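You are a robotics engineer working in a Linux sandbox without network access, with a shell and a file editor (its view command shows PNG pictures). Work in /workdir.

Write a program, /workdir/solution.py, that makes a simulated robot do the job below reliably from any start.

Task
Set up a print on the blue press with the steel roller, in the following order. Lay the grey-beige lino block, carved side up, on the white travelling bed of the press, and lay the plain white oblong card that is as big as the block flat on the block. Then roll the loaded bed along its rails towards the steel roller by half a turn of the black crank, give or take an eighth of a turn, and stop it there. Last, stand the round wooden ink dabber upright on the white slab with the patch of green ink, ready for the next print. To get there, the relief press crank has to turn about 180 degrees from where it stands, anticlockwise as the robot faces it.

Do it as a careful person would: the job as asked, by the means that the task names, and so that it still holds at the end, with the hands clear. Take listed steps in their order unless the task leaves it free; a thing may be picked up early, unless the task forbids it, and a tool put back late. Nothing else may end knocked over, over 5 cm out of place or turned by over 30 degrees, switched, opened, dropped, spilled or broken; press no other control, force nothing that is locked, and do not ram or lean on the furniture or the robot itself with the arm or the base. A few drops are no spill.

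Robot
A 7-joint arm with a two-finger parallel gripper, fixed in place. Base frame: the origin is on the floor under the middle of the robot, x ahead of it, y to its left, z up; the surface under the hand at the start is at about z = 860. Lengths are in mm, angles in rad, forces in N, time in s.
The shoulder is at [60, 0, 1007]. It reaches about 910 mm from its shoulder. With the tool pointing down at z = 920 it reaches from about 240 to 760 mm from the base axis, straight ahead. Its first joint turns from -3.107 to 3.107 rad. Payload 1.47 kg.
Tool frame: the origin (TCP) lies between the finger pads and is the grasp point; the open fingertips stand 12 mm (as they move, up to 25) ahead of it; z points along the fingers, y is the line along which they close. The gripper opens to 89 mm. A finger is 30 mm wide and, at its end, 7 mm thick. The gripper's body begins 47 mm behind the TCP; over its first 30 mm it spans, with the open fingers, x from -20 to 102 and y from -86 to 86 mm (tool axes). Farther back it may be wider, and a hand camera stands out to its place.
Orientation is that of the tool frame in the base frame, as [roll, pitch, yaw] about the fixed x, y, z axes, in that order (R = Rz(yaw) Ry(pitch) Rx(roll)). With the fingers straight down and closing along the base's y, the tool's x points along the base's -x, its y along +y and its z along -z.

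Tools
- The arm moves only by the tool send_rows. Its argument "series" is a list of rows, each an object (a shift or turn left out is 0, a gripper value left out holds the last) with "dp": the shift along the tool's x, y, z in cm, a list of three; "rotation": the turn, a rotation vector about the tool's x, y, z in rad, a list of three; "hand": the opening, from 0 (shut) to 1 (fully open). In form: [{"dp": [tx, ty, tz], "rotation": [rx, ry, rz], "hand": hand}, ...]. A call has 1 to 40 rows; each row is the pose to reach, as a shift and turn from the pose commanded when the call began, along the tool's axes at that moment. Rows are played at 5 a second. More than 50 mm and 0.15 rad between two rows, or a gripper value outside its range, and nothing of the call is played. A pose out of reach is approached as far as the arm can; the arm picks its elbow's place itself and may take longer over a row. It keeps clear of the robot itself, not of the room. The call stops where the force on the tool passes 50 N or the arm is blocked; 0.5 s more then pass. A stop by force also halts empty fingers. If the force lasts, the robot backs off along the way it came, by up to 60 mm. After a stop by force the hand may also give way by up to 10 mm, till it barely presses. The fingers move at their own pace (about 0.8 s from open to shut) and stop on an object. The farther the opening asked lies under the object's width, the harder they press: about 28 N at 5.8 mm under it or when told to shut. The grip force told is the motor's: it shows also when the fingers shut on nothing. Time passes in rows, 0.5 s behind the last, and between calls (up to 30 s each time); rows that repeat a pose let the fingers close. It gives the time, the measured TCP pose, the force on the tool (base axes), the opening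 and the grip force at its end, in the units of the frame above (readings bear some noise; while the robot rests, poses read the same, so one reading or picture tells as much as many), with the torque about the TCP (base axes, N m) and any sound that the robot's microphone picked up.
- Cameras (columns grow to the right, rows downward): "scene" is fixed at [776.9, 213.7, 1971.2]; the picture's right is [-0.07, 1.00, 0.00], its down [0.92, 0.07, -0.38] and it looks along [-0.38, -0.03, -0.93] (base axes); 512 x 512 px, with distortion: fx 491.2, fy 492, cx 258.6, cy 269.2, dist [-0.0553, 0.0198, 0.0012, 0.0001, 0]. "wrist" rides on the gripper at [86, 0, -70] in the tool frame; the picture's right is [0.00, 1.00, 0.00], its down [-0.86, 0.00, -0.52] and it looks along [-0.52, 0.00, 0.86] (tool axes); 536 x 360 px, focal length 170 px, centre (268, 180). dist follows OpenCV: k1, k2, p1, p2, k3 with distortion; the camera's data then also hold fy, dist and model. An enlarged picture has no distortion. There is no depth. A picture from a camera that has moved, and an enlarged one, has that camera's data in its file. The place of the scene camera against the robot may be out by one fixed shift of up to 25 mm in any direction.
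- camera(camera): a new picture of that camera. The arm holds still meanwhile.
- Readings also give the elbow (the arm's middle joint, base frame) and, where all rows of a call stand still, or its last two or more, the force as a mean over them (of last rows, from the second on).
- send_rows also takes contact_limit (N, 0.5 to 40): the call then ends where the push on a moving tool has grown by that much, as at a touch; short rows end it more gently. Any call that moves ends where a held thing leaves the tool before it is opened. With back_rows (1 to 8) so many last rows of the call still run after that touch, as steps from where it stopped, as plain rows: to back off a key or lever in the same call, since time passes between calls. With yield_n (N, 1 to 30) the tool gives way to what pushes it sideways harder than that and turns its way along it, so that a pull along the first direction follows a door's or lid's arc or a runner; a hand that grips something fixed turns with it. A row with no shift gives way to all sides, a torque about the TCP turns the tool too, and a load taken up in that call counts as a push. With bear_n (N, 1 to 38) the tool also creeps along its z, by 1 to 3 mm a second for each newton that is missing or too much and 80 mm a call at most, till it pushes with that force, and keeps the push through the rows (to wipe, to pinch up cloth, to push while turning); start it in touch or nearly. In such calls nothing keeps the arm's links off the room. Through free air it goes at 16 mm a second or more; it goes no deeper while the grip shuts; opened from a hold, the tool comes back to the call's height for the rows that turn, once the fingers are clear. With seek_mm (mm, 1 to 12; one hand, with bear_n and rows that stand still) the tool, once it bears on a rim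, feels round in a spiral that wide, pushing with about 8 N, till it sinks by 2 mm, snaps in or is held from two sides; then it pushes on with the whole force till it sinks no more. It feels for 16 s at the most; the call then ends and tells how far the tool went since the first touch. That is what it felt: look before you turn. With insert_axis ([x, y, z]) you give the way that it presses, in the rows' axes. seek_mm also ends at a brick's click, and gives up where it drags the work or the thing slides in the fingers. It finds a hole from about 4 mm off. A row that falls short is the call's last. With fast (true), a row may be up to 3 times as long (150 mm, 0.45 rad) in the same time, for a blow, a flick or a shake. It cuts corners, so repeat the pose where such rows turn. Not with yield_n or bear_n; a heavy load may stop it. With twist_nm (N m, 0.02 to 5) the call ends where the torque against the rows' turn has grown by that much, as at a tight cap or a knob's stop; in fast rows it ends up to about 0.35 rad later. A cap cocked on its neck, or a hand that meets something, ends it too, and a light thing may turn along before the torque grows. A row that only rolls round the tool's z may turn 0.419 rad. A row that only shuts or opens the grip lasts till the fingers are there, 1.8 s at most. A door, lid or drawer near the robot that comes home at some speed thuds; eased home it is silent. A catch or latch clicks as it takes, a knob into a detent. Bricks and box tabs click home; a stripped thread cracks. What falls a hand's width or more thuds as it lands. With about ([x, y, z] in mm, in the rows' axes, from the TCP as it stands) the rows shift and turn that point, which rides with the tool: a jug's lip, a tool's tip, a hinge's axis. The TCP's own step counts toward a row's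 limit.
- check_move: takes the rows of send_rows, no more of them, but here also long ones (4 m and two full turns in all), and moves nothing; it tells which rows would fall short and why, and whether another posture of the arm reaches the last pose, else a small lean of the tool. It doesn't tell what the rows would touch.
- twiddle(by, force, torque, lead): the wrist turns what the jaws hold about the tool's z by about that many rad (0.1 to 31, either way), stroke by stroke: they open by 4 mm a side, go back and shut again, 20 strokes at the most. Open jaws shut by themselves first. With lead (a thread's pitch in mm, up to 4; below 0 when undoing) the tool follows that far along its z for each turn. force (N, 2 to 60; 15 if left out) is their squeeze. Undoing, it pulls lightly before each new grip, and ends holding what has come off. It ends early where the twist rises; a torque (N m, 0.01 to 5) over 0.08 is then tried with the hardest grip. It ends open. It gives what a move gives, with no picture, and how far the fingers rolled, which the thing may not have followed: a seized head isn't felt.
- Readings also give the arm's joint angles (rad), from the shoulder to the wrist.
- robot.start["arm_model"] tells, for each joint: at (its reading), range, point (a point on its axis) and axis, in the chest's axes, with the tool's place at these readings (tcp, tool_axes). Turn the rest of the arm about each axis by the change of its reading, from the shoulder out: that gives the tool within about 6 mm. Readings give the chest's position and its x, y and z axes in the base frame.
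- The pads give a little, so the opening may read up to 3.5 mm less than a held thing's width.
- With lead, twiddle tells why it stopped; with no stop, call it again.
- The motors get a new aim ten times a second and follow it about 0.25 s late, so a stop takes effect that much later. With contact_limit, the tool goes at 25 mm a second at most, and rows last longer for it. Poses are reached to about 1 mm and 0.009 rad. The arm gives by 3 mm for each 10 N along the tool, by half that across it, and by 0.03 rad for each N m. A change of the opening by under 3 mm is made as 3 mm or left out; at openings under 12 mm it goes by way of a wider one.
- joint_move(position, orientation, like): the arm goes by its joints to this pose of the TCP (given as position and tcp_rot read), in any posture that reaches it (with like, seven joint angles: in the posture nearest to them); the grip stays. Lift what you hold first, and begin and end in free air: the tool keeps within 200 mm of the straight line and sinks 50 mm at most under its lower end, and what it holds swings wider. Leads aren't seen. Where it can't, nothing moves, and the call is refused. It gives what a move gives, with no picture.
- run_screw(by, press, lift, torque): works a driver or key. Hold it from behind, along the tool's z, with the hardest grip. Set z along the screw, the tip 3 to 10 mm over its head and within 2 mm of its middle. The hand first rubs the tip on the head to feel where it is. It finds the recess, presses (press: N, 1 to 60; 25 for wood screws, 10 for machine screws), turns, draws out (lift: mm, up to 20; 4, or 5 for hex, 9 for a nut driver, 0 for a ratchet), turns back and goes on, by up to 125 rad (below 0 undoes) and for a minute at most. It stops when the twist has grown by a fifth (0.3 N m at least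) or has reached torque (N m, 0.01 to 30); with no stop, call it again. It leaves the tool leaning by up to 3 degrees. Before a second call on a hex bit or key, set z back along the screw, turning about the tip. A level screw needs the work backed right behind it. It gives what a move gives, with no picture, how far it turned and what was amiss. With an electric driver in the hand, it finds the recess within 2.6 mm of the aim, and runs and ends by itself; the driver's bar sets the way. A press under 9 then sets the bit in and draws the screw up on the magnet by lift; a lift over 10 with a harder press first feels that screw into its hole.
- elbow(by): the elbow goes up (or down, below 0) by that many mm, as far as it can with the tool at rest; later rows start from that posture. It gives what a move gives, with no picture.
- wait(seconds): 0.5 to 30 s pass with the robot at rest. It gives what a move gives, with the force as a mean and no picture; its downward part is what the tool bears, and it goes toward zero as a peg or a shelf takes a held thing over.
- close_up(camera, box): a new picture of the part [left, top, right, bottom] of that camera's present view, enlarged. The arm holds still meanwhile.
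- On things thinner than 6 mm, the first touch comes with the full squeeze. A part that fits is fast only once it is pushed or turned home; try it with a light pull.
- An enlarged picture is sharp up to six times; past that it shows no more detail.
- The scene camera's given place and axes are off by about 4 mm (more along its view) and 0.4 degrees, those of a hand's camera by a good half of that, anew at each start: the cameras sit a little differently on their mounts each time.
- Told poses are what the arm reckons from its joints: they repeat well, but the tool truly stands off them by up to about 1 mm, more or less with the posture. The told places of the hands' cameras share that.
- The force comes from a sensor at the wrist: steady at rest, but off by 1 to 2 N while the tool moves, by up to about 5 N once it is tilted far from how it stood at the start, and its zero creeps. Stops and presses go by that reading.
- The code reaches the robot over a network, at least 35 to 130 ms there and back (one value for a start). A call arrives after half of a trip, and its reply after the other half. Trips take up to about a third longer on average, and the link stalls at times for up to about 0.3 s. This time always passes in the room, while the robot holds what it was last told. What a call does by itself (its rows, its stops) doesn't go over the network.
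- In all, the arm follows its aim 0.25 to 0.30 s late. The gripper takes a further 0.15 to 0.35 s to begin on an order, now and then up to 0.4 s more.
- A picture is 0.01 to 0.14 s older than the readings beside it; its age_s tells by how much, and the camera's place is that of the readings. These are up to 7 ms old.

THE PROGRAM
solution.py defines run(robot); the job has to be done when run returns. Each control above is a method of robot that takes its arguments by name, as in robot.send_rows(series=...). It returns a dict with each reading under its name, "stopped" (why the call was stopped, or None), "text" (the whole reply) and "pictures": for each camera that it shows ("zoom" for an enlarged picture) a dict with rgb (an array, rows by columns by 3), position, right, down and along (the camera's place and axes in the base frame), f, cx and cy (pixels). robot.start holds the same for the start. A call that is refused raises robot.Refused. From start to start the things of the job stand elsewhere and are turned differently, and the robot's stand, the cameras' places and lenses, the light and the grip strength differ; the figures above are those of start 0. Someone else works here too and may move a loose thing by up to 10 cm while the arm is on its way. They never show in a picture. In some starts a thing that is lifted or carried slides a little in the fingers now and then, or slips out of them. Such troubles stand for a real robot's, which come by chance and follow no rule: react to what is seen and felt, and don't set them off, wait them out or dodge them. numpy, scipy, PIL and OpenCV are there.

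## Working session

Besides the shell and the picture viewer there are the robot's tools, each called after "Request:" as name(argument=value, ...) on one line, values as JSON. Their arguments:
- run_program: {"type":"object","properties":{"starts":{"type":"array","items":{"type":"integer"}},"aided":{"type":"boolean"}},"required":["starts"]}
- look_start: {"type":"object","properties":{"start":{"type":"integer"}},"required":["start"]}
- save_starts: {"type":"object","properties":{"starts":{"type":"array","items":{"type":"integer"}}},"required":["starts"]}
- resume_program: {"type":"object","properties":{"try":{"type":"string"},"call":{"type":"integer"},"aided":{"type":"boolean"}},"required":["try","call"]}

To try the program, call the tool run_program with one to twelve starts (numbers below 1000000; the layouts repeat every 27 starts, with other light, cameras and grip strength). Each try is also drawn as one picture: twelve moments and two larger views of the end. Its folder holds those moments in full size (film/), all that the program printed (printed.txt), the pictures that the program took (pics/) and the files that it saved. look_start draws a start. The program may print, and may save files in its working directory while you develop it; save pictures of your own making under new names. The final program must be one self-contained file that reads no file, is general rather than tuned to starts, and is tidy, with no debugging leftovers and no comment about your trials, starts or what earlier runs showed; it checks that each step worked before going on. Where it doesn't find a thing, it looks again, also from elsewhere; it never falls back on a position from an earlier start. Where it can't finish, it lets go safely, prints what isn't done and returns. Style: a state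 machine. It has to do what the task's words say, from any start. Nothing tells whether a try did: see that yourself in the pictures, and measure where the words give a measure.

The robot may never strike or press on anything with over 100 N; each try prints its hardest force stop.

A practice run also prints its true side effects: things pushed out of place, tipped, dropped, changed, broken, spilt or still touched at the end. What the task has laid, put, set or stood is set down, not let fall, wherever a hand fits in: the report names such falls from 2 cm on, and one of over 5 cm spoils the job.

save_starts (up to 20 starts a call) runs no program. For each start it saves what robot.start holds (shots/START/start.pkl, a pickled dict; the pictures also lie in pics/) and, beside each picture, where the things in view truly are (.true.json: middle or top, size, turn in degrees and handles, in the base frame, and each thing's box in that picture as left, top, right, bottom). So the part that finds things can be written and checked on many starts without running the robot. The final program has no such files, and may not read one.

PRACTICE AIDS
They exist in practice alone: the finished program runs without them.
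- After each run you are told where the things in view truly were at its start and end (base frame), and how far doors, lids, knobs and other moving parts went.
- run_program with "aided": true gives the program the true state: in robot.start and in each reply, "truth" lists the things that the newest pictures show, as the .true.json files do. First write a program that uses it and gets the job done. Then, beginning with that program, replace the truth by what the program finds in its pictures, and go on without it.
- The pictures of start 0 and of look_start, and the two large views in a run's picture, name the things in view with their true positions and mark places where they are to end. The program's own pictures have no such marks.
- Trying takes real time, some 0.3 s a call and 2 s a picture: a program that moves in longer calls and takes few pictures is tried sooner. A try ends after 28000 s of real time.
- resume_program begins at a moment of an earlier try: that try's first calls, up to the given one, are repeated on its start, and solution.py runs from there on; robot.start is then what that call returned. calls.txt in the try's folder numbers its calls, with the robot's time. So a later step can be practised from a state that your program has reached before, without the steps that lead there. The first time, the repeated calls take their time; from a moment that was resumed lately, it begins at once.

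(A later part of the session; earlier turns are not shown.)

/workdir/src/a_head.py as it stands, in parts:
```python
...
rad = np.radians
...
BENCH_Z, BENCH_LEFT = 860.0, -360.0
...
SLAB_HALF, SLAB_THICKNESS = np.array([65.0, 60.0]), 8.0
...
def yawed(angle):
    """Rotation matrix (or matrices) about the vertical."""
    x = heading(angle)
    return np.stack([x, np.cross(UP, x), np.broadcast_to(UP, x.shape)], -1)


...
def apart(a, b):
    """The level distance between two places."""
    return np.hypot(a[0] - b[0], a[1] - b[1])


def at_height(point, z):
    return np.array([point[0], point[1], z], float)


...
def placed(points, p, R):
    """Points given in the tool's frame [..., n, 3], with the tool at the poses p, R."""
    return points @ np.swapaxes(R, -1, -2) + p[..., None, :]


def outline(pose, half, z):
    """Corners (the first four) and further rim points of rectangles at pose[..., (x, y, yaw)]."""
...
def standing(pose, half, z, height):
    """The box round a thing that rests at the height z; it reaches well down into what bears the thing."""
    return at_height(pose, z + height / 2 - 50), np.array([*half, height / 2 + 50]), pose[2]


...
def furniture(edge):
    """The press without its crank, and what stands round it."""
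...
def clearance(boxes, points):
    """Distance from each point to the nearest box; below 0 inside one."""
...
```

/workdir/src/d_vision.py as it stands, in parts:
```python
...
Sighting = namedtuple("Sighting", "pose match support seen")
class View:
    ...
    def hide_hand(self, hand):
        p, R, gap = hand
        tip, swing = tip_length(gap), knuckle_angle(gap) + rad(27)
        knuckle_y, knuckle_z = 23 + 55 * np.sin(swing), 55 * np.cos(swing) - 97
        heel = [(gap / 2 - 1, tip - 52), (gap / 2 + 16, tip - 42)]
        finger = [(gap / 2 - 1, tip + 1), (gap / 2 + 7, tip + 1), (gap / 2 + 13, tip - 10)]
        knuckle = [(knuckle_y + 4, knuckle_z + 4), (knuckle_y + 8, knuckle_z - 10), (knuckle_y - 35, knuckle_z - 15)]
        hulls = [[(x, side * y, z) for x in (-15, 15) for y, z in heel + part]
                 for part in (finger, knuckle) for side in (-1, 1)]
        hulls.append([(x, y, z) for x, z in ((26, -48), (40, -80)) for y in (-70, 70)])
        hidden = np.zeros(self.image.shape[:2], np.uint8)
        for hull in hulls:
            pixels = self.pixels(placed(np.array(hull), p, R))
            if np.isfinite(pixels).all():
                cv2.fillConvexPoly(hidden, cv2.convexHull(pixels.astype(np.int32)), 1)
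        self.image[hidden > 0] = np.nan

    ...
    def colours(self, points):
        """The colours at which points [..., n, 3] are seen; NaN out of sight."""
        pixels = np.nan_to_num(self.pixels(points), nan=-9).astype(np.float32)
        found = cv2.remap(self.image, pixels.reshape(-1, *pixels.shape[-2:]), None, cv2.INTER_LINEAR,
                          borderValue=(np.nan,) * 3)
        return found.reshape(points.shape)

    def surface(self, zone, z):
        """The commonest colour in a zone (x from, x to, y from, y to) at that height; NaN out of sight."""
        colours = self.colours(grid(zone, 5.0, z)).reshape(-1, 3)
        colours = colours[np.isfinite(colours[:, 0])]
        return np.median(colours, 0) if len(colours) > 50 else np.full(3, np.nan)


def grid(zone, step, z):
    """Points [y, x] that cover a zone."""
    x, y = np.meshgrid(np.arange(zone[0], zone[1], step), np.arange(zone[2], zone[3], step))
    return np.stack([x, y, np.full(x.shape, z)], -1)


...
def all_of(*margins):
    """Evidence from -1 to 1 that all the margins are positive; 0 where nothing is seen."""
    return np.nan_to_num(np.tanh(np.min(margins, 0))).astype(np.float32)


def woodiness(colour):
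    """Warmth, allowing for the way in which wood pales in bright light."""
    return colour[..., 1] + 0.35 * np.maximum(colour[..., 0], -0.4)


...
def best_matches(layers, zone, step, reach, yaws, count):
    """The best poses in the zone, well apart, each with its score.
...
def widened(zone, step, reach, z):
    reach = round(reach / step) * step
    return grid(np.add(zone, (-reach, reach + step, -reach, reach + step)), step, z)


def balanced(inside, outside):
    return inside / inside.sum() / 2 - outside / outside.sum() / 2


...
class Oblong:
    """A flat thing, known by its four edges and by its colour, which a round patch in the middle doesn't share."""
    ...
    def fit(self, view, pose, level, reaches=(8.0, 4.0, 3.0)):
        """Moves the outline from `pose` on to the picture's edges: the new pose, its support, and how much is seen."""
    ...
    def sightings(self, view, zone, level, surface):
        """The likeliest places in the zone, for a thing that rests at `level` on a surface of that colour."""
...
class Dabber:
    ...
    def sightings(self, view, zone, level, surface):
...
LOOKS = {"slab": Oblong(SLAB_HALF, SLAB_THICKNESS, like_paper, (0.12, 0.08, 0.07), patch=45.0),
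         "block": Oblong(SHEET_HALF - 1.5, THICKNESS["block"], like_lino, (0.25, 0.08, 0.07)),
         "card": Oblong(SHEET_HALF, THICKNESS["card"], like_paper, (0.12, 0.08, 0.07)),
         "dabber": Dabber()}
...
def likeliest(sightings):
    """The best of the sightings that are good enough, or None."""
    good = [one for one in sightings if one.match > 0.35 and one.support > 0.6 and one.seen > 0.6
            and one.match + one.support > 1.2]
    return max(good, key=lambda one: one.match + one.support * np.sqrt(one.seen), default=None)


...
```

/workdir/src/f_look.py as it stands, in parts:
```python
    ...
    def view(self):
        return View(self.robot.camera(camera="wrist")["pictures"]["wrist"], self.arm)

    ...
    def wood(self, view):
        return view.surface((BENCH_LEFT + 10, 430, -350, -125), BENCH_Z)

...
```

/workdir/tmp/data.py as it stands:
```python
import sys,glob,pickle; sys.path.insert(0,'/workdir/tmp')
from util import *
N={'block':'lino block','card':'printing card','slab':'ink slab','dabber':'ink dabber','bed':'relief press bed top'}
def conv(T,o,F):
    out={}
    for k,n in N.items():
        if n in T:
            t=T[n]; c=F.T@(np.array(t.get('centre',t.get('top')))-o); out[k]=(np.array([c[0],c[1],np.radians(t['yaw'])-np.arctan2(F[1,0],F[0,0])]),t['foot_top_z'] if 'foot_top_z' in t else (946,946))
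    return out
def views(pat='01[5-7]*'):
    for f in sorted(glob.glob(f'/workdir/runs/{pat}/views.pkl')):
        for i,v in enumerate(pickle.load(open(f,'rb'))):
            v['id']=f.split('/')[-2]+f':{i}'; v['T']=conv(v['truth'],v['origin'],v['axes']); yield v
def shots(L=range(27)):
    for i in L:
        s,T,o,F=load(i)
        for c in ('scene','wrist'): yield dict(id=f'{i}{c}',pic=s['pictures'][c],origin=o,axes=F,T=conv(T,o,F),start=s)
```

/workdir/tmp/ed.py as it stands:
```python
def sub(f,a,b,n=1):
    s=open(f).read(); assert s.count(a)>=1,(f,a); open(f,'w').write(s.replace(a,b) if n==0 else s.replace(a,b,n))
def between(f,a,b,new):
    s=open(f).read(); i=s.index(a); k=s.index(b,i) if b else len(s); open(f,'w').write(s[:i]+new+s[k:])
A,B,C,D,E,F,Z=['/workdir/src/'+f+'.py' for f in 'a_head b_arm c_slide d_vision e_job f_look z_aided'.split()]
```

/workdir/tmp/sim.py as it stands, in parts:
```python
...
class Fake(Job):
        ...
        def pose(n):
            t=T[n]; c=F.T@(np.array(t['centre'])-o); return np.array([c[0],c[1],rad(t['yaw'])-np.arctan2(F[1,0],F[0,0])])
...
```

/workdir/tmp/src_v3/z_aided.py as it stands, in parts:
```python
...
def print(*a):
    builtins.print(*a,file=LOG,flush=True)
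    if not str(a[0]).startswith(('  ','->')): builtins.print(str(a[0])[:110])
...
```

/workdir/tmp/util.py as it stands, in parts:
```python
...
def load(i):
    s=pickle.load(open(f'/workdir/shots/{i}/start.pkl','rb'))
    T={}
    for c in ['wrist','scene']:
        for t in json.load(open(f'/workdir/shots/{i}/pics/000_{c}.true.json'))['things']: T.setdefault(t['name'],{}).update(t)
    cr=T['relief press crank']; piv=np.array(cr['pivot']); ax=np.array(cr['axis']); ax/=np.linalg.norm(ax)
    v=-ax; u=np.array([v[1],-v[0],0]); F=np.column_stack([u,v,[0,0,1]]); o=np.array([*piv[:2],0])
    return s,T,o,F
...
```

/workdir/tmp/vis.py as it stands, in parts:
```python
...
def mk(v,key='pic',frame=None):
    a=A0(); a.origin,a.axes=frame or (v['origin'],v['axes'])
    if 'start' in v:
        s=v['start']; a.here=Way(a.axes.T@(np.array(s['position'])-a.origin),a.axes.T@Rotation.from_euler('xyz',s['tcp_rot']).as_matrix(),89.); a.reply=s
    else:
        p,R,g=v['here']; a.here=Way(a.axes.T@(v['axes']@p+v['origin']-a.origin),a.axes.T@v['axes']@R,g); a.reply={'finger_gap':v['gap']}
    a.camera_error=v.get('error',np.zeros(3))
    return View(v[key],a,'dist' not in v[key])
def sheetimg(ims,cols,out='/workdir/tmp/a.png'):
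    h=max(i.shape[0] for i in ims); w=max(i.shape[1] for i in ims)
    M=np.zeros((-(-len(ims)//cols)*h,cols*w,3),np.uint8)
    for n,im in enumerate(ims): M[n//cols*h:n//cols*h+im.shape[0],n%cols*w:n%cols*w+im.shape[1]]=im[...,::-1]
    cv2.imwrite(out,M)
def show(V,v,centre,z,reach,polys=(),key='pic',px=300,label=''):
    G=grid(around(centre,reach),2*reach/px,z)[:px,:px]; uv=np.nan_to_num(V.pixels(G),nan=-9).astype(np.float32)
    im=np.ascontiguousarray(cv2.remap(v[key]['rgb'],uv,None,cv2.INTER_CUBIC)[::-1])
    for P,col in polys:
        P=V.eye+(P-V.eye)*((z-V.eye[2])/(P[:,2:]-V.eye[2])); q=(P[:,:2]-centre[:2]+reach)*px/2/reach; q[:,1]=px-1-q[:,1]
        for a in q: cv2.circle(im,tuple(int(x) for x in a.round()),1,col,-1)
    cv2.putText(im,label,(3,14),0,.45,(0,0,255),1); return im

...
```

View /workdir/tmp/a.png

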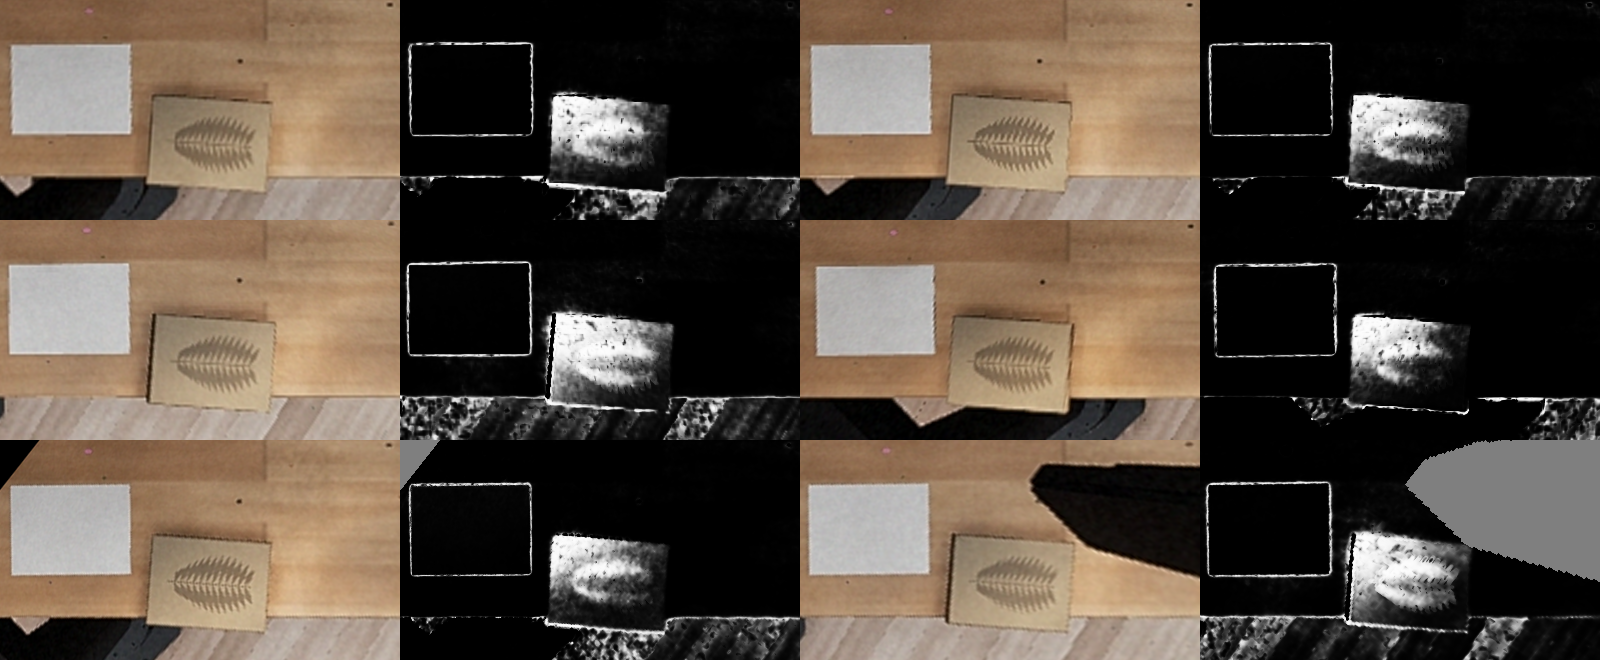

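```bash
cd /workdir/tmp; ls ../shots | wc -l; cat util.py; head -50 t5.py
```

```text
27
import pickle,numpy as np,json,cv2
np.set_printoptions(precision=2,suppress=True,linewidth=200)
def load(i):
    s=pickle.load(open(f'/workdir/shots/{i}/start.pkl','rb'))
    T={}
    for c in ['wrist','scene']:
        for t in json.load(open(f'/workdir/shots/{i}/pics/000_{c}.true.json'))['things']: T.setdefault(t['name'],{}).update(t)
    cr=T['relief press crank']; piv=np.array(cr['pivot']); ax=np.array(cr['axis']); ax/=np.linalg.norm(ax)
    v=-ax; u=np.array([v[1],-v[0],0]); F=np.column_stack([u,v,[0,0,1]]); o=np.array([*piv[:2],0])
    return s,T,o,F
def proj(c,P):
    x=P-c['position']; z=x@c['along']; a=(x@c['right'])/z; b=(x@c['down'])/z
    if 'dist' in c:
        k1,k2,p1,p2,k3=c['dist']; r=a*a+b*b; k=1+k1*r+k2*r*r+k3*r**3
        a,b=a*k+2*p1*a*b+p2*(r+2*a*a),b*k+p1*(r+2*b*b)+2*p2*a*b
    return np.stack([c['cx']+c['f']*a,c['cy']+c.get('fy',c['f'])*b],-1)
from vis import *
runs=sorted(glob.glob('/workdir/runs/019*/views.pkl'))
for ix in ((),(0,1),(0,1,2,3),(0,2,3),(1,2,3)):
  E=[];Fr=[]
  for f in runs:
    Vs=pickle.load(open(f,'rb')); fr=(Vs[-1]['origin'],Vs[-1]['axes']); T={}
    for v in Vs: T.update(v['truth'])
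    T=conv(T,*fr); Vs=Vs[2:]; err=np.zeros(6); pose=np.zeros(3); sup=0
    if ix: pose,err,sup=fit_press([mk(Vs[i],frame=fr) for i in ix],np.array((6,-5,0.02)))
    e=[]
    for i,n in ((5,'card'),(6,'card'),(7,'card'),(8,'block'),(9,'slab')):
        Vs[i]['error']=err; q=LOOKS[n].fit(mk(Vs[i],frame=fr),T[n][0],860.)[0]; e.append((q-T[n][0])[:2])
    E.append(e); Fr.append([*pose[:2],np.degrees(pose[2])])
    if ix==(0,1,2,3): print(f[-14:-10],np.array(Fr[-1]),err[:3],np.degrees(err[3:]),round(sup,2),np.ravel(e).round(1))
  E=np.array(E); print(ix,'rms things',np.sqrt((E**2).mean((0,1))),'max',abs(E).max((0,1)),'mean',E.mean((0,1)),'frame rms',np.sqrt((np.array(Fr)**2).mean(0)),np.mean(Fr,0))
```

Request:
save_starts(starts=[4000,4001,4002,4003,4004,4005,4006,4007,4008,4009,4010,4011,4012,4013,4014,4015,4016,4017,4018,4019])

```text
shots/4000: start.pkl, pics/000_scene.true.json, pics/000_wrist.true.json
shots/4001: start.pkl, pics/000_scene.true.json, pics/000_wrist.true.json
shots/4002: start.pkl, pics/000_scene.true.json, pics/000_wrist.true.json
shots/4003: start.pkl, pics/000_scene.true.json, pics/000_wrist.true.json
shots/4004: start.pkl, pics/000_scene.true.json, pics/000_wrist.true.json
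shots/4005: start.pkl, pics/000_scene.true.json, pics/000_wrist.true.json
shots/4006: start.pkl, pics/000_scene.true.json, pics/000_wrist.true.json
shots/4007: start.pkl, pics/000_scene.true.json, pics/000_wrist.true.json
shots/4008: start.pkl, pics/000_scene.true.json, pics/000_wrist.true.json
shots/4009: start.pkl, pics/000_scene.true.json, pics/000_wrist.true.json
shots/4010: start.pkl, pics/000_scene.true.json, pics/000_wrist.true.json
shots/4011: start.pkl, pics/000_scene.true.json, pics/000_wrist.true.json
shots/4012: start.pkl, pics/000_scene.true.json, pics/000_wrist.true.json
shots/4013: start.pkl, pics/000_scene.true.json, pics/000_wrist.true.json
shots/4014: start.pkl, pics/000_scene.true.json, pics/000_wrist.true.json
shots/4015: start.pkl, pics/000_scene.true.json, pics/000_wrist.true.json
shots/4016: start.pkl, pics/000_scene.true.json, pics/000_wrist.true.json
shots/4017: start.pkl, pics/000_scene.true.json, pics/000_wrist.true.json
shots/4018: start.pkl, pics/000_scene.true.json, pics/000_wrist.true.json
shots/4019: start.pkl, pics/000_scene.true.json, pics/000_wrist.true.json
```

Request:
save_starts(starts=[4020,4021,4022,4023,4024,4025,4026,4027,4028,4029,4030,4031,4032,4033,4034,4035,4036,4037,4038,4039])

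```text
shots/4020: start.pkl, pics/000_scene.true.json, pics/000_wrist.true.json
shots/4021: start.pkl, pics/000_scene.true.json, pics/000_wrist.true.json
shots/4022: start.pkl, pics/000_scene.true.json, pics/000_wrist.true.json
shots/4023: start.pkl, pics/000_scene.true.json, pics/000_wrist.true.json
shots/4024: start.pkl, pics/000_scene.true.json, pics/000_wrist.true.json
shots/4025: start.pkl, pics/000_scene.true.json, pics/000_wrist.true.json
shots/4026: start.pkl, pics/000_scene.true.json, pics/000_wrist.true.json
shots/4027: start.pkl, pics/000_scene.true.json, pics/000_wrist.true.json
shots/4028: start.pkl, pics/000_scene.true.json, pics/000_wrist.true.json
shots/4029: start.pkl, pics/000_scene.true.json, pics/000_wrist.true.json
shots/4030: start.pkl, pics/000_scene.true.json, pics/000_wrist.true.json
shots/4031: start.pkl, pics/000_scene.true.json, pics/000_wrist.true.json
shots/4032: start.pkl, pics/000_scene.true.json, pics/000_wrist.true.json
shots/4033: start.pkl, pics/000_scene.true.json, pics/000_wrist.true.json
shots/4034: start.pkl, pics/000_scene.true.json, pics/000_wrist.true.json
shots/4035: start.pkl, pics/000_scene.true.json, pics/000_wrist.true.json
shots/4036: start.pkl, pics/000_scene.true.json, pics/000_wrist.true.json
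shots/4037: start.pkl, pics/000_scene.true.json, pics/000_wrist.true.json
shots/4038: start.pkl, pics/000_scene.true.json, pics/000_wrist.true.json
shots/4039: start.pkl, pics/000_scene.true.json, pics/000_wrist.true.json
```

Request:
save_starts(starts=[4040,4041,4042,4043,4044,4045,4046,4047,4048,4049,4050,4051,4052,4053,4054,4055,4056,4057,4058,4059])

```text
shots/4040: start.pkl, pics/000_scene.true.json, pics/000_wrist.true.json
shots/4041: start.pkl, pics/000_scene.true.json, pics/000_wrist.true.json
shots/4042: start.pkl, pics/000_scene.true.json, pics/000_wrist.true.json
shots/4043: start.pkl, pics/000_scene.true.json, pics/000_wrist.true.json
shots/4044: start.pkl, pics/000_scene.true.json, pics/000_wrist.true.json
shots/4045: start.pkl, pics/000_scene.true.json, pics/000_wrist.true.json
shots/4046: start.pkl, pics/000_scene.true.json, pics/000_wrist.true.json
shots/4047: start.pkl, pics/000_scene.true.json, pics/000_wrist.true.json
shots/4048: start.pkl, pics/000_scene.true.json, pics/000_wrist.true.json
shots/4049: start.pkl, pics/000_scene.true.json, pics/000_wrist.true.json
shots/4050: start.pkl, pics/000_scene.true.json, pics/000_wrist.true.json
shots/4051: start.pkl, pics/000_scene.true.json, pics/000_wrist.true.json
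shots/4052: start.pkl, pics/000_scene.true.json, pics/000_wrist.true.json
shots/4053: start.pkl, pics/000_scene.true.json, pics/000_wrist.true.json
shots/4054: start.pkl, pics/000_scene.true.json, pics/000_wrist.true.json
shots/4055: start.pkl, pics/000_scene.true.json, pics/000_wrist.true.json
shots/4056: start.pkl, pics/000_scene.true.json, pics/000_wrist.true.json
shots/4057: start.pkl, pics/000_scene.true.json, pics/000_wrist.true.json
shots/4058: start.pkl, pics/000_scene.true.json, pics/000_wrist.true.json
shots/4059: start.pkl, pics/000_scene.true.json, pics/000_wrist.true.json
```

Request:
save_starts(starts=[4060,4061,4062,4063,4064,4065,4066,4067,4068,4069,4070,4071,4072,4073,4074,4075,4076,4077,4078,4079])

```text
shots/4060: start.pkl, pics/000_scene.true.json, pics/000_wrist.true.json
shots/4061: start.pkl, pics/000_scene.true.json, pics/000_wrist.true.json
shots/4062: start.pkl, pics/000_scene.true.json, pics/000_wrist.true.json
shots/4063: start.pkl, pics/000_scene.true.json, pics/000_wrist.true.json
shots/4064: start.pkl, pics/000_scene.true.json, pics/000_wrist.true.json
shots/4065: start.pkl, pics/000_scene.true.json, pics/000_wrist.true.json
shots/4066: start.pkl, pics/000_scene.true.json, pics/000_wrist.true.json
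shots/4067: start.pkl, pics/000_scene.true.json, pics/000_wrist.true.json
shots/4068: start.pkl, pics/000_scene.true.json, pics/000_wrist.true.json
shots/4069: start.pkl, pics/000_scene.true.json, pics/000_wrist.true.json
shots/4070: start.pkl, pics/000_scene.true.json, pics/000_wrist.true.json
shots/4071: start.pkl, pics/000_scene.true.json, pics/000_wrist.true.json
shots/4072: start.pkl, pics/000_scene.true.json, pics/000_wrist.true.json
shots/4073: start.pkl, pics/000_scene.true.json, pics/000_wrist.true.json
shots/4074: start.pkl, pics/000_scene.true.json, pics/000_wrist.true.json
shots/4075: start.pkl, pics/000_scene.true.json, pics/000_wrist.true.json
shots/4076: start.pkl, pics/000_scene.true.json, pics/000_wrist.true.json
shots/4077: start.pkl, pics/000_scene.true.json, pics/000_wrist.true.json
shots/4078: start.pkl, pics/000_scene.true.json, pics/000_wrist.true.json
shots/4079: start.pkl, pics/000_scene.true.json, pics/000_wrist.true.json
```

Request:
save_starts(starts=[4080,4081,4082,4083,4084,4085,4086,4087,4088,4089,4090,4091,4092,4093,4094,4095,4096,4097,4098,4099])

```text
shots/4080: start.pkl, pics/000_scene.true.json, pics/000_wrist.true.json
shots/4081: start.pkl, pics/000_scene.true.json, pics/000_wrist.true.json
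shots/4082: start.pkl, pics/000_scene.true.json, pics/000_wrist.true.json
shots/4083: start.pkl, pics/000_scene.true.json, pics/000_wrist.true.json
shots/4084: start.pkl, pics/000_scene.true.json, pics/000_wrist.true.json
shots/4085: start.pkl, pics/000_scene.true.json, pics/000_wrist.true.json
shots/4086: start.pkl, pics/000_scene.true.json, pics/000_wrist.true.json
shots/4087: start.pkl, pics/000_scene.true.json, pics/000_wrist.true.json
shots/4088: start.pkl, pics/000_scene.true.json, pics/000_wrist.true.json
shots/4089: start.pkl, pics/000_scene.true.json, pics/000_wrist.true.json
shots/4090: start.pkl, pics/000_scene.true.json, pics/000_wrist.true.json
shots/4091: start.pkl, pics/000_scene.true.json, pics/000_wrist.true.json
shots/4092: start.pkl, pics/000_scene.true.json, pics/000_wrist.true.json
shots/4093: start.pkl, pics/000_scene.true.json, pics/000_wrist.true.json
shots/4094: start.pkl, pics/000_scene.true.json, pics/000_wrist.true.json
shots/4095: start.pkl, pics/000_scene.true.json, pics/000_wrist.true.json
shots/4096: start.pkl, pics/000_scene.true.json, pics/000_wrist.true.json
shots/4097: start.pkl, pics/000_scene.true.json, pics/000_wrist.true.json
shots/4098: start.pkl, pics/000_scene.true.json, pics/000_wrist.true.json
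shots/4099: start.pkl, pics/000_scene.true.json, pics/000_wrist.true.json
```

Request:
save_starts(starts=[4100,4101,4102,4103,4104,4105,4106,4107,4108,4109,4110,4111,4112,4113,4114,4115,4116,4117,4118,4119])

```text
shots/4100: start.pkl, pics/000_scene.true.json, pics/000_wrist.true.json
shots/4101: start.pkl, pics/000_scene.true.json, pics/000_wrist.true.json
shots/4102: start.pkl, pics/000_scene.true.json, pics/000_wrist.true.json
shots/4103: start.pkl, pics/000_scene.true.json, pics/000_wrist.true.json
shots/4104: start.pkl, pics/000_scene.true.json, pics/000_wrist.true.json
shots/4105: start.pkl, pics/000_scene.true.json, pics/000_wrist.true.json
shots/4106: start.pkl, pics/000_scene.true.json, pics/000_wrist.true.json
shots/4107: start.pkl, pics/000_scene.true.json, pics/000_wrist.true.json
shots/4108: start.pkl, pics/000_scene.true.json, pics/000_wrist.true.json
shots/4109: start.pkl, pics/000_scene.true.json, pics/000_wrist.true.json
shots/4110: start.pkl, pics/000_scene.true.json, pics/000_wrist.true.json
shots/4111: start.pkl, pics/000_scene.true.json, pics/000_wrist.true.json
shots/4112: start.pkl, pics/000_scene.true.json, pics/000_wrist.true.json
shots/4113: start.pkl, pics/000_scene.true.json, pics/000_wrist.true.json
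shots/4114: start.pkl, pics/000_scene.true.json, pics/000_wrist.true.json
shots/4115: start.pkl, pics/000_scene.true.json, pics/000_wrist.true.json
shots/4116: start.pkl, pics/000_scene.true.json, pics/000_wrist.true.json
shots/4117: start.pkl, pics/000_scene.true.json, pics/000_wrist.true.json
shots/4118: start.pkl, pics/000_scene.true.json, pics/000_wrist.true.json
shots/4119: start.pkl, pics/000_scene.true.json, pics/000_wrist.true.json
```

Request:
save_starts(starts=[4120,4121,4122,4123,4124,4125,4126,4127,4128,4129,4130,4131,4132,4133,4134,4135,4136,4137,4138,4139])

```text
shots/4120: start.pkl, pics/000_scene.true.json, pics/000_wrist.true.json
shots/4121: start.pkl, pics/000_scene.true.json, pics/000_wrist.true.json
shots/4122: start.pkl, pics/000_scene.true.json, pics/000_wrist.true.json
shots/4123: start.pkl, pics/000_scene.true.json, pics/000_wrist.true.json
shots/4124: start.pkl, pics/000_scene.true.json, pics/000_wrist.true.json
shots/4125: start.pkl, pics/000_scene.true.json, pics/000_wrist.true.json
shots/4126: start.pkl, pics/000_scene.true.json, pics/000_wrist.true.json
shots/4127: start.pkl, pics/000_scene.true.json, pics/000_wrist.true.json
shots/4128: start.pkl, pics/000_scene.true.json, pics/000_wrist.true.json
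shots/4129: start.pkl, pics/000_scene.true.json, pics/000_wrist.true.json
shots/4130: start.pkl, pics/000_scene.true.json, pics/000_wrist.true.json
shots/4131: start.pkl, pics/000_scene.true.json, pics/000_wrist.true.json
shots/4132: start.pkl, pics/000_scene.true.json, pics/000_wrist.true.json
shots/4133: start.pkl, pics/000_scene.true.json, pics/000_wrist.true.json
shots/4134: start.pkl, pics/000_scene.true.json, pics/000_wrist.true.json
shots/4135: start.pkl, pics/000_scene.true.json, pics/000_wrist.true.json
shots/4136: start.pkl, pics/000_scene.true.json, pics/000_wrist.true.json
shots/4137: start.pkl, pics/000_scene.true.json, pics/000_wrist.true.json
shots/4138: start.pkl, pics/000_scene.true.json, pics/000_wrist.true.json
shots/4139: start.pkl, pics/000_scene.true.json, pics/000_wrist.true.json
```

Request:
save_starts(starts=[4140,4141,4142,4143,4144,4145,4146,4147,4148,4149,4150,4151,4152,4153,4154,4155,4156,4157,4158,4159])

```text
shots/4140: start.pkl, pics/000_scene.true.json, pics/000_wrist.true.json
shots/4141: start.pkl, pics/000_scene.true.json, pics/000_wrist.true.json
shots/4142: start.pkl, pics/000_scene.true.json, pics/000_wrist.true.json
shots/4143: start.pkl, pics/000_scene.true.json, pics/000_wrist.true.json
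shots/4144: start.pkl, pics/000_scene.true.json, pics/000_wrist.true.json
shots/4145: start.pkl, pics/000_scene.true.json, pics/000_wrist.true.json
shots/4146: start.pkl, pics/000_scene.true.json, pics/000_wrist.true.json
shots/4147: start.pkl, pics/000_scene.true.json, pics/000_wrist.true.json
shots/4148: start.pkl, pics/000_scene.true.json, pics/000_wrist.true.json
shots/4149: start.pkl, pics/000_scene.true.json, pics/000_wrist.true.json
shots/4150: start.pkl, pics/000_scene.true.json, pics/000_wrist.true.json
shots/4151: start.pkl, pics/000_scene.true.json, pics/000_wrist.true.json
shots/4152: start.pkl, pics/000_scene.true.json, pics/000_wrist.true.json
shots/4153: start.pkl, pics/000_scene.true.json, pics/000_wrist.true.json
shots/4154: start.pkl, pics/000_scene.true.json, pics/000_wrist.true.json
shots/4155: start.pkl, pics/000_scene.true.json, pics/000_wrist.true.json
shots/4156: start.pkl, pics/000_scene.true.json, pics/000_wrist.true.json
shots/4157: start.pkl, pics/000_scene.true.json, pics/000_wrist.true.json
shots/4158: start.pkl, pics/000_scene.true.json, pics/000_wrist.true.json
shots/4159: start.pkl, pics/000_scene.true.json, pics/000_wrist.true.json
```

```bash
cd /workdir/tmp; nproc; cat > bench.py <<'E'
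import os; os.environ['OMP_NUM_THREADS']='1'
from vis import *
import multiprocessing as mp
cv2.setNumThreads(1)
if len(sys.argv)>2: exec(open(sys.argv[2]).read())
names=sys.argv[1].split(',')
def items():
    for i in [*range(27),*range(4000,4160)]:
        try: s,T,o,F=load(i)
        except KeyError: continue
        yield dict(id=f'{i}',pic=s['pictures']['wrist'],origin=o,axes=F,T=conv(T,o,F),start=s,error=np.zeros(6))
    for pat in('02[0-3]*','030*'):
        for v in views(pat):
            if ('locate_on_bench' in v['calls'] or v['calls'][:3]==['view','look','survey_bench']) and len(v['error'])==6: yield v
    for v in views('035_start3031'):
        if int(v['id'].split(':')[1])>5: v['T']={'block':(np.array([10,-344.5,rad(-4)]),(860,866))}; v['only']=1; yield v
L=list(items())
def one(k):
    v=L[k]; W=mk(v); wood=W.surface((BENCH_LEFT + 10, 430, -350, -125), BENCH_Z); out=[]
    for n in names:
        T=v['T'].get(n); on=T is not None and T[1][0]<862
        if T is None and ('start' in v or 'only' in v): continue
        vis=on and apart(T[0],W.eye)<1.15*(W.eye[2]-860) and np.isfinite(W.colours(outline(T[0],(65,55) if n!='dabber' else (25,25),862.)[None])).all()
        if n=='dabber' and vis:
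            # hidden by the press?
            vis=W.eye[1]<T[0][1]+40 and apart(T[0],W.eye)>30
        if not np.isfinite(wood).all(): continue
        S=list(LOOKS[n].sightings(W,(BENCH_LEFT+12,420,-400,-40),BENCH_Z,wood)); taken=furniture(-380.)
        if n!='slab' and 'slab' in v['T']: taken.append(standing(v['T']['slab'][0],SLAB_HALF,BENCH_Z,8))
        s=likeliest(o for o in S if clearance(taken,at_height(o.pose,BENCH_Z))>0)
        if s and apart(s.pose,W.eye)>1.3*(W.eye[2]-860): s=None
        good=s is not None and on and apart(s.pose,T[0])<9
        near=min(S,key=lambda o:apart(o.pose,T[0])) if on else None
        out.append((n,v['id'],vis,'ok' if good else 'wrong' if s else 'none',s or near,apart((s or near).pose,T[0]) if on else -1))
    return out
with mp.Pool() as P: R=sum(P.map(one,range(len(L))),[])
for n in names:
    r=[x for x in R if x[0]==n]; v=[x for x in r if x[2]]; ok=[x for x in v if x[3]=='ok']
    print(n,'visible',len(v),'ok',len(ok),'wrong',sum(x[3]=='wrong' for x in r),'match q',np.quantile([x[4].match for x in ok],[0,.01,.05,.5]).round(2),'support q',np.quantile([x[4].support for x in ok],[0,.01,.05,.5]).round(2),'err',np.quantile([x[5] for x in ok if ':' in x[1]],[.5,.95,1]).round(1))
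    bad=[x for x in r if x[3]=='wrong' or x[2] and x[3]!='ok']
    for x in bad[:14]: print('  ',x[1],x[3],x[2],x[4].pose[:2].round(),'d %.0f m %.2f s %.2f seen %.2f'%(x[5],*x[4][1:]))
E
time python bench.py block,card,slab,dabber
```

```text
2
block visible 327 ok 299 wrong 2 match q [0.46 0.64 0.74 0.85] support q [0.62 0.62 0.74 0.94] err [1.1 2.1 2.8]
   0 none True [  31. -225.] d 3 m 0.88 s 0.50 seen 1.00
   8 none True [  67. -275.] d 6 m 0.77 s 0.50 seen 1.00
   9 none True [ 128. -284.] d 6 m 0.87 s 0.56 seen 1.00
   10 none True [   4. -256.] d 3 m 0.86 s 0.50 seen 1.00
   13 none True [  19. -206.] d 5 m 0.75 s 0.12 seen 1.00
   16 none True [  60. -253.] d 6 m 0.86 s 0.50 seen 1.00
   22 none True [   7. -291.] d 3 m 0.79 s 0.50 seen 1.00
   24 none True [   2. -241.] d 4 m 0.79 s 0.56 seen 1.00
   4000 none True [  -7. -263.] d 4 m 0.83 s 0.56 seen 1.00
   4002 none True [   6. -314.] d 9 m 0.50 s 0.38 seen 1.00
   4012 wrong True [  53. -250.] d 10 m 0.90 s 0.81 seen 1.00
   4025 none True [  65. -296.] d 4 m 0.49 s 0.56 seen 1.00
   4030 wrong True [  12. -353.] d 9 m 0.75 s 0.69 seen 1.00
   4036 none True [  18. -209.] d 7 m 0.81 s 0.31 seen 1.00
card visible 478 ok 476 wrong 1 match q [0.71 0.75 0.81 0.98] support q [1. 1. 1. 1.] err [1.  2.1 3.3]
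   4002 wrong True [-132. -299.] d 10 m 0.93 s 1.00 seen 1.00
   4020 none True [-128. -291.] d 2 m 0.27 s 1.00 seen 1.00
slab visible 308 ok 305 wrong 5 match q [0.55 0.73 0.78 0.93] support q [0.88 0.94 1.   1.  ] err [1.2 2.6 4.3]
   6 wrong True [ 334. -224.] d 10 m 0.93 s 1.00 seen 1.00
   9 wrong True [ 298. -316.] d 9 m 0.81 s 1.00 seen 1.00
   4054 wrong False [ 215. -241.] d 11 m 0.91 s 0.81 seen 1.00
   4079 none True [ 347. -320.] d 4 m 0.37 s 0.75 seen 1.00
   4083 wrong False [ 332. -226.] d 13 m 0.88 s 1.00 seen 1.00
   4120 wrong False [ 235. -273.] d 13 m 0.92 s 1.00 seen 1.00
dabber visible 334 ok 310 wrong 35 match q [0.39 0.46 0.54 0.73] support q [0.64 0.67 0.73 0.93] err [1.7 4.8 8.8]
   3 wrong False [-139. -202.] d 10 m 0.85 s 1.00 seen 1.00
   20 none True [-334. -146.] d 7 m 0.39 s 0.79 seen 1.00
   21 none True [-329. -108.] d 5 m 0.44 s 0.71 seen 1.00
   4002 wrong True [-258. -180.] d 10 m 0.71 s 1.00 seen 1.00
   4016 wrong True [-333. -148.] d 10 m 0.54 s 0.71 seen 1.00
   4017 wrong True [-327. -115.] d 12 m 0.51 s 0.73 seen 1.00
   4022 wrong False [-303. -178.] d 10 m 0.78 s 0.86 seen 1.00
   4026 wrong True [-152. -189.] d 10 m 0.62 s 0.71 seen 1.00
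   4028 wrong True [-301. -149.] d 10 m 0.53 s 0.94 seen 1.00
   4029 none True [-257. -168.] d 3 m 0.56 s 0.57 seen 1.00
   4034 wrong True [-165. -211.] d 10 m 0.54 s 1.00 seen 1.00
   4041 wrong True [-228. -188.] d 9 m 0.79 s 1.00 seen 1.00
   4044 none True [-339. -112.] d 10 m 0.47 s 0.40 seen 1.00
   4050 wrong True [-141. -158.] d 10 m 0.65 s 0.75 seen 1.00
real	1m3.554s
user	2m0.999s
sys	0m1.270s
```

```bash
cd /workdir/tmp; sed -n '1,/^L=list/p' bench.py > bench0.py; cat > t9.py <<'E'
import sys; sys.argv=['','block']
exec(open('bench0.py').read())
rows={n:[] for n in('block','card','slab')}; ims={n:[] for n in rows}
for v in L:
    W=mk(v); wood=W.surface((BENCH_LEFT + 10, 430, -350, -125), BENCH_Z)
    for n in rows:
        T=v['T'].get(n)
        if T is None or T[1][0]>862 or apart(T[0],W.eye)>1.15*(W.eye[2]-860): continue
        g=grid((-85,85,-80,80),2.,T[1][1]-860.); out=(np.abs(g[...,:2])-LOOKS[n].half).max(-1); P=placed(g,at_height(T[0],860.),yawed(T[0][2]))
        c=W.colours(P)-wood; ins=(out<-6)&(np.hypot(g[...,0],g[...,1])>(50 if n=='slab' else -1)); ring=(out>6)&(out<20)&(P[...,1]>-375)&(P[...,1]<-120)
        if not np.isfinite(c[ins]).all(): continue
        a,b=np.median(c[ins],0),np.nanmedian(c[ring],0)
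        rows[n].append([*a,woodiness(a),*b,woodiness(b),*(a-b),woodiness(a)-woodiness(b),wood[1],wood[0]]); ims[n].append((W,v,T[0]))
for n in rows:
    r=np.array(rows[n]); print(n,len(r)); print(np.nanquantile(r,[0,.01,.05,.5,.95,.99,1],0).round(2))
r=np.array(rows['block']); o=np.argsort(-r[:,3]); seen=set(); I=[]
for k in o:
    W,v,p=ims['block'][k]; i=v['id'].split(':')[0]
    if i in seen: continue
    seen.add(i); I.append(show(W,v,p,866.,130,px=230,label=i[-4:]+' %.2f %.2f'%(r[k,3],r[k,0])))
    if len(I)==6: break
for n in('card','slab'):
    r=np.array(rows[n]); o=np.argsort(np.minimum(r[:,0]-.02,-.26-r[:,1])); seen=set()
    for k in o:
        W,v,p=ims[n][k]; i=v['id'].split(':')[0]
        if i in seen: continue
        seen.add(i); I.append(show(W,v,p,866.,130,px=230,label=i[-4:]+' %.2f %.2f'%(r[k,0],r[k,1])))
        if len(seen)==6: break
sheetimg(I,6)
E
python t9.py 2>&1 | grep -v -i warn
```

```text
block 333
[[-0.27 -0.28 -0.05 -0.28 -0.17 -0.07 -0.03 -0.06 -0.18 -0.25 -0.05 -0.28  0.23  4.6 ]
 [-0.22 -0.22 -0.04 -0.26 -0.12 -0.05 -0.01 -0.03 -0.17 -0.24 -0.04 -0.26  0.28  4.65]
 [-0.18 -0.21 -0.03 -0.24 -0.09 -0.02 -0.01 -0.02 -0.13 -0.23 -0.03 -0.25  0.34  4.76]
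 [-0.08 -0.17 -0.01 -0.2  -0.02  0.02 -0.    0.01 -0.06 -0.19 -0.01 -0.21  0.45  4.99]
 [-0.   -0.12  0.   -0.14  0.04  0.06  0.01  0.04  0.01 -0.14  0.   -0.15  0.57  5.18]
 [ 0.14 -0.1   0.01 -0.1   0.07  0.08  0.02  0.06  0.12 -0.11  0.01 -0.13  0.61  5.23]
 [ 0.17 -0.09  0.02 -0.09  0.08  0.1   0.03  0.07  0.15 -0.08  0.05 -0.1   0.66  5.34]]
card 481
[[ 0.23 -0.56 -0.02 -0.44 -0.25 -0.04 -0.05 -0.01  0.25 -0.62 -0.02 -0.43  0.23  4.6 ]
 [ 0.25 -0.53 -0.   -0.36 -0.2  -0.03 -0.03 -0.01  0.3  -0.6   0.   -0.42  0.29  4.64]
 [ 0.3  -0.51  0.01 -0.35 -0.17 -0.01 -0.02  0.    0.33 -0.57  0.01 -0.4   0.35  4.77]
 [ 0.4  -0.44  0.03 -0.3  -0.01  0.05 -0.    0.04  0.42 -0.49  0.04 -0.35  0.45  5.  ]
 [ 0.51 -0.37  0.07 -0.24  0.05  0.13  0.01  0.09  0.52 -0.39  0.07 -0.27  0.57  5.18]
 [ 0.54 -0.34  0.08 -0.21  0.13  0.14  0.02  0.11  0.56 -0.35  0.08 -0.24  0.65  5.23]
 [ 0.58 -0.23  0.09 -0.14  0.17  0.17  0.03  0.14  0.59 -0.24  0.09 -0.15  0.67  5.34]]
slab 311
[[ 0.23 -0.61 -0.03 -0.42 -0.11 -0.17 -0.08 -0.12  0.18 -0.61 -0.05 -0.42  0.28  4.52]
 [ 0.31 -0.61 -0.02 -0.41 -0.08 -0.11 -0.02 -0.07  0.28 -0.6  -0.03 -0.41  0.33  4.6 ]
 [ 0.36 -0.57 -0.01 -0.39 -0.03 -0.1  -0.01 -0.06  0.3  -0.56 -0.01 -0.38  0.36  4.67]
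 [ 0.46 -0.49  0.01 -0.33  0.05 -0.03  0.   -0.02  0.4  -0.45  0.01 -0.31  0.47  4.97]
 [ 0.57 -0.4   0.05 -0.26  0.14  0.02  0.02  0.02  0.54 -0.36  0.05 -0.23  0.6   5.12]
 [ 0.63 -0.37  0.06 -0.24  0.19  0.06  0.02  0.04  0.62 -0.31  0.07 -0.2   0.64  5.21]
 [ 0.69 -0.32  0.09 -0.21  0.19  0.07  0.04  0.05  0.68 -0.2   0.1  -0.1   0.71  5.34]]
```

View /workdir/tmp/a.png

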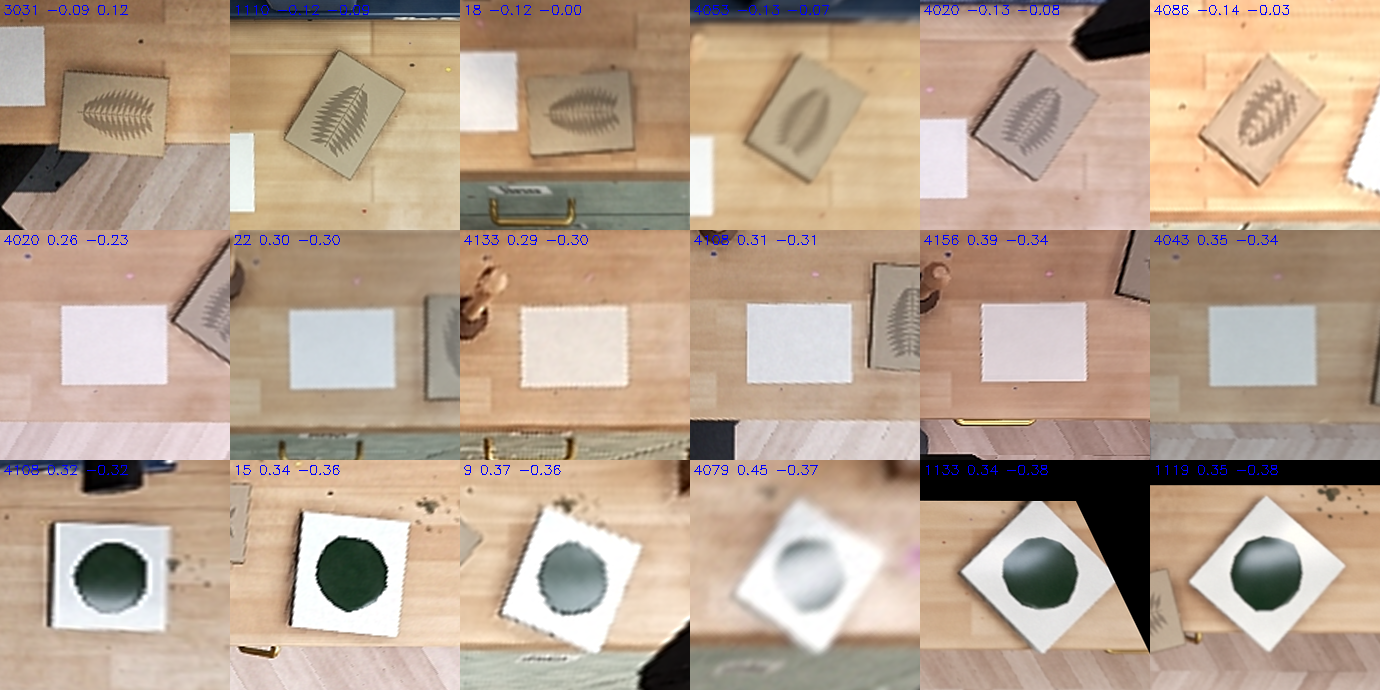

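```bash
cd /workdir/tmp; python - <<'E'
exec(open('ed.py').read())
sub('bench.py',"v=L[k]; W=mk(v);","""v=L[k]; W=mk(v)
    if os.environ.get('STRESS'):
        g=np.random.default_rng(k); f=cv2.resize(g.normal(size=(5,7)).astype(np.float32),W.image.shape[1::-1],interpolation=cv2.INTER_CUBIC)
        W.image=(W.image*np.float32([g.uniform(.85,1.15),g.uniform(.75,1.15),1])+f[...,None]*np.float32([.09,g.normal()*.025,g.normal()*.006])).astype(np.float32)
    if 1:""")
s=open('bench.py').read().replace("    if 1: wood=","    wood=").replace("if np.isfinite","if np.isfinite").replace("apart(s.pose,T[0])<9","apart(s.pose,T[0])<(15 if 'start' in v else 7)").replace("bad[:14]","[b for b in bad if b[3]=='wrong' or ':' in b[1] or b[4].match<.5 or b[5]>11][:10]")
s=s.replace("'ok',len(ok),","'ok',len(ok),'run-view misses',sum(':' in x[1] and x[3]!='ok' for x in v),")
open('bench.py','w').write(s)
E
cat > v1.py <<'E'
def like_lino(colour):
    light, warmth, pink = np.moveaxis(colour, -1, 0)
    return all_of((-0.07 - woodiness(colour)) / 0.06, (0.45 - light + warmth) / 0.08, (light + 0.9) / 0.2,
                  (warmth + 0.36) / 0.05, (0.07 - np.abs(pink + 0.01)) / 0.02)
def like_paper(colour):
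    light, warmth, pink = np.moveaxis(colour, -1, 0)
    return all_of((light - warmth - 0.4) / 0.12, (-0.14 - warmth) / 0.06, (light - 0.02) / 0.1, (pink + 0.07) / 0.03)
LOOKS['block'].evidence=like_lino; LOOKS['card'].evidence=LOOKS['slab'].evidence=like_paper
E
cat v1.py > v2.py; cat >> v2.py <<'E'
def sightings(self, view, zone, level, surface):
    step, reach = 3.0, np.hypot(*self.half) + 12
    colours = view.colours(widened(zone, step, reach, level + self.height)) - surface
    edges = np.nan_to_num(np.tanh(np.linalg.norm(np.gradient(colours / self.scale, axis=(0, 1)), axis=(0, 3)) / 0.6))
    def rim(points):
        out = np.abs((np.abs(points[..., :2]) - self.half).max(-1))
        return balanced(out < 2.5, (out > 5) & (out < 11))
    layers=[(0.75*self.evidence(colours), self.weigh),(edges,rim)]
    for match, pose in best_matches(layers, zone, step, reach, rad(np.arange(-90, 90, 5)), 4):
        pose, support, seen = self.fit(view, pose, level)
        yield Sighting(pose, match, support, seen)
Oblong.sightings=sightings
E
echo "" > v0.py
for v in v0 v1 v2; do echo "=== $v"; STRESS=1 python bench.py block,card $v.py; done
```

```text
=== v0
block visible 327 ok 288 run-view misses 8 wrong 0 match q [0.36 0.45 0.62 0.83] support q [0.62 0.62 0.69 0.94] err [1.1 2.2 2.9]
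   4020 none True [   6. -242.] d 1 m 0.36 s 0.75 seen 1.00
   4025 none True [  65. -296.] d 4 m 0.47 s 0.56 seen 1.00
   4110 none True [  -0. -321.] d 2 m 0.46 s 0.50 seen 1.00
   4131 none True [ 236. -365.] d 249 m 0.31 s 0.06 seen 1.00
   022_start1109:9 none True [ 154. -377.] d 20 m 0.54 s 0.38 seen 1.00
   022_start1113:6 none True [   7. -305.] d 17 m 0.27 s 0.38 seen 1.00
   022_start1117:6 none True [   3. -253.] d 1 m 0.31 s 0.94 seen 1.00
   030_start2007:9 none True [   5. -364.] d 13 m 0.28 s 0.12 seen 1.00
   035_start3031:7 none True [-221. -152.] d 301 m 0.21 s 0.12 seen 1.00
   035_start3031:9 none True [  -7. -358.] d 22 m 0.22 s 0.44 seen 1.00
card visible 478 ok 476 run-view misses 0 wrong 0 match q [0.63 0.7  0.77 0.97] support q [0.81 1.   1.   1.  ] err [1.  2.  3.2]
   22 none True [-132. -293.] d 3 m 0.35 s 1.00 seen 1.00
   4020 none True [-128. -291.] d 2 m 0.30 s 1.00 seen 1.00
=== v1
block visible 327 ok 289 run-view misses 5 wrong 0 match q [0.39 0.42 0.53 0.71] support q [0.62 0.62 0.69 0.94] err [1.1 2.2 2.9]
   4025 none True [  65. -296.] d 4 m 0.36 s 0.56 seen 1.00
   4062 none True [  33. -284.] d 14 m 0.34 s 0.06 seen 1.00
   4097 none True [  41. -308.] d 6 m 0.41 s 0.44 seen 1.00
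   4131 none True [  31. -222.] d 0 m 0.48 s 0.62 seen 1.00
   4153 none True [   9. -277.] d 13 m 0.34 s 0.00 seen 1.00
   023_start1127:6 none True [  45. -303.] d 1 m 0.30 s 1.00 seen 1.00
   023_start1127:7 none True [  48. -286.] d 17 m 0.47 s 0.19 seen 1.00
   035_start3031:7 none True [  10. -323.] d 21 m 0.27 s 0.19 seen 1.00
   035_start3031:9 none True [  -7. -358.] d 22 m 0.32 s 0.44 seen 1.00
   035_start3031:10 none True [  22. -360.] d 20 m 0.29 s 0.38 seen 1.00
card visible 478 ok 478 run-view misses 0 wrong 0 match q [0.65 0.74 0.82 0.97] support q [0.81 1.   1.   1.  ] err [1.  2.  3.2]
=== v2
block visible 327 ok 292 run-view misses 3 wrong 1 match q [0.41 0.5  0.59 0.75] support q [0.62 0.62 0.69 0.94] err [1.1 2.2 2.9]
   22 wrong True [-134. -295.] d 144 m 0.39 s 1.00 seen 1.00
   4025 none True [  65. -296.] d 4 m 0.38 s 0.56 seen 1.00
   4153 none True [  11. -295.] d 5 m 0.38 s 0.81 seen 1.00
   023_start1127:6 none True [  45. -303.] d 1 m 0.28 s 1.00 seen 1.00
   035_start3031:7 none True [   9. -345.] d 1 m 0.32 s 0.88 seen 1.00
   035_start3031:9 none True [   9. -346.] d 1 m 0.35 s 0.88 seen 1.00
card visible 478 ok 478 run-view misses 0 wrong 0 match q [0.74 0.82 0.86 0.99] support q [0.81 1.   1.   1.  ] err [1.  2.  3.2]
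```

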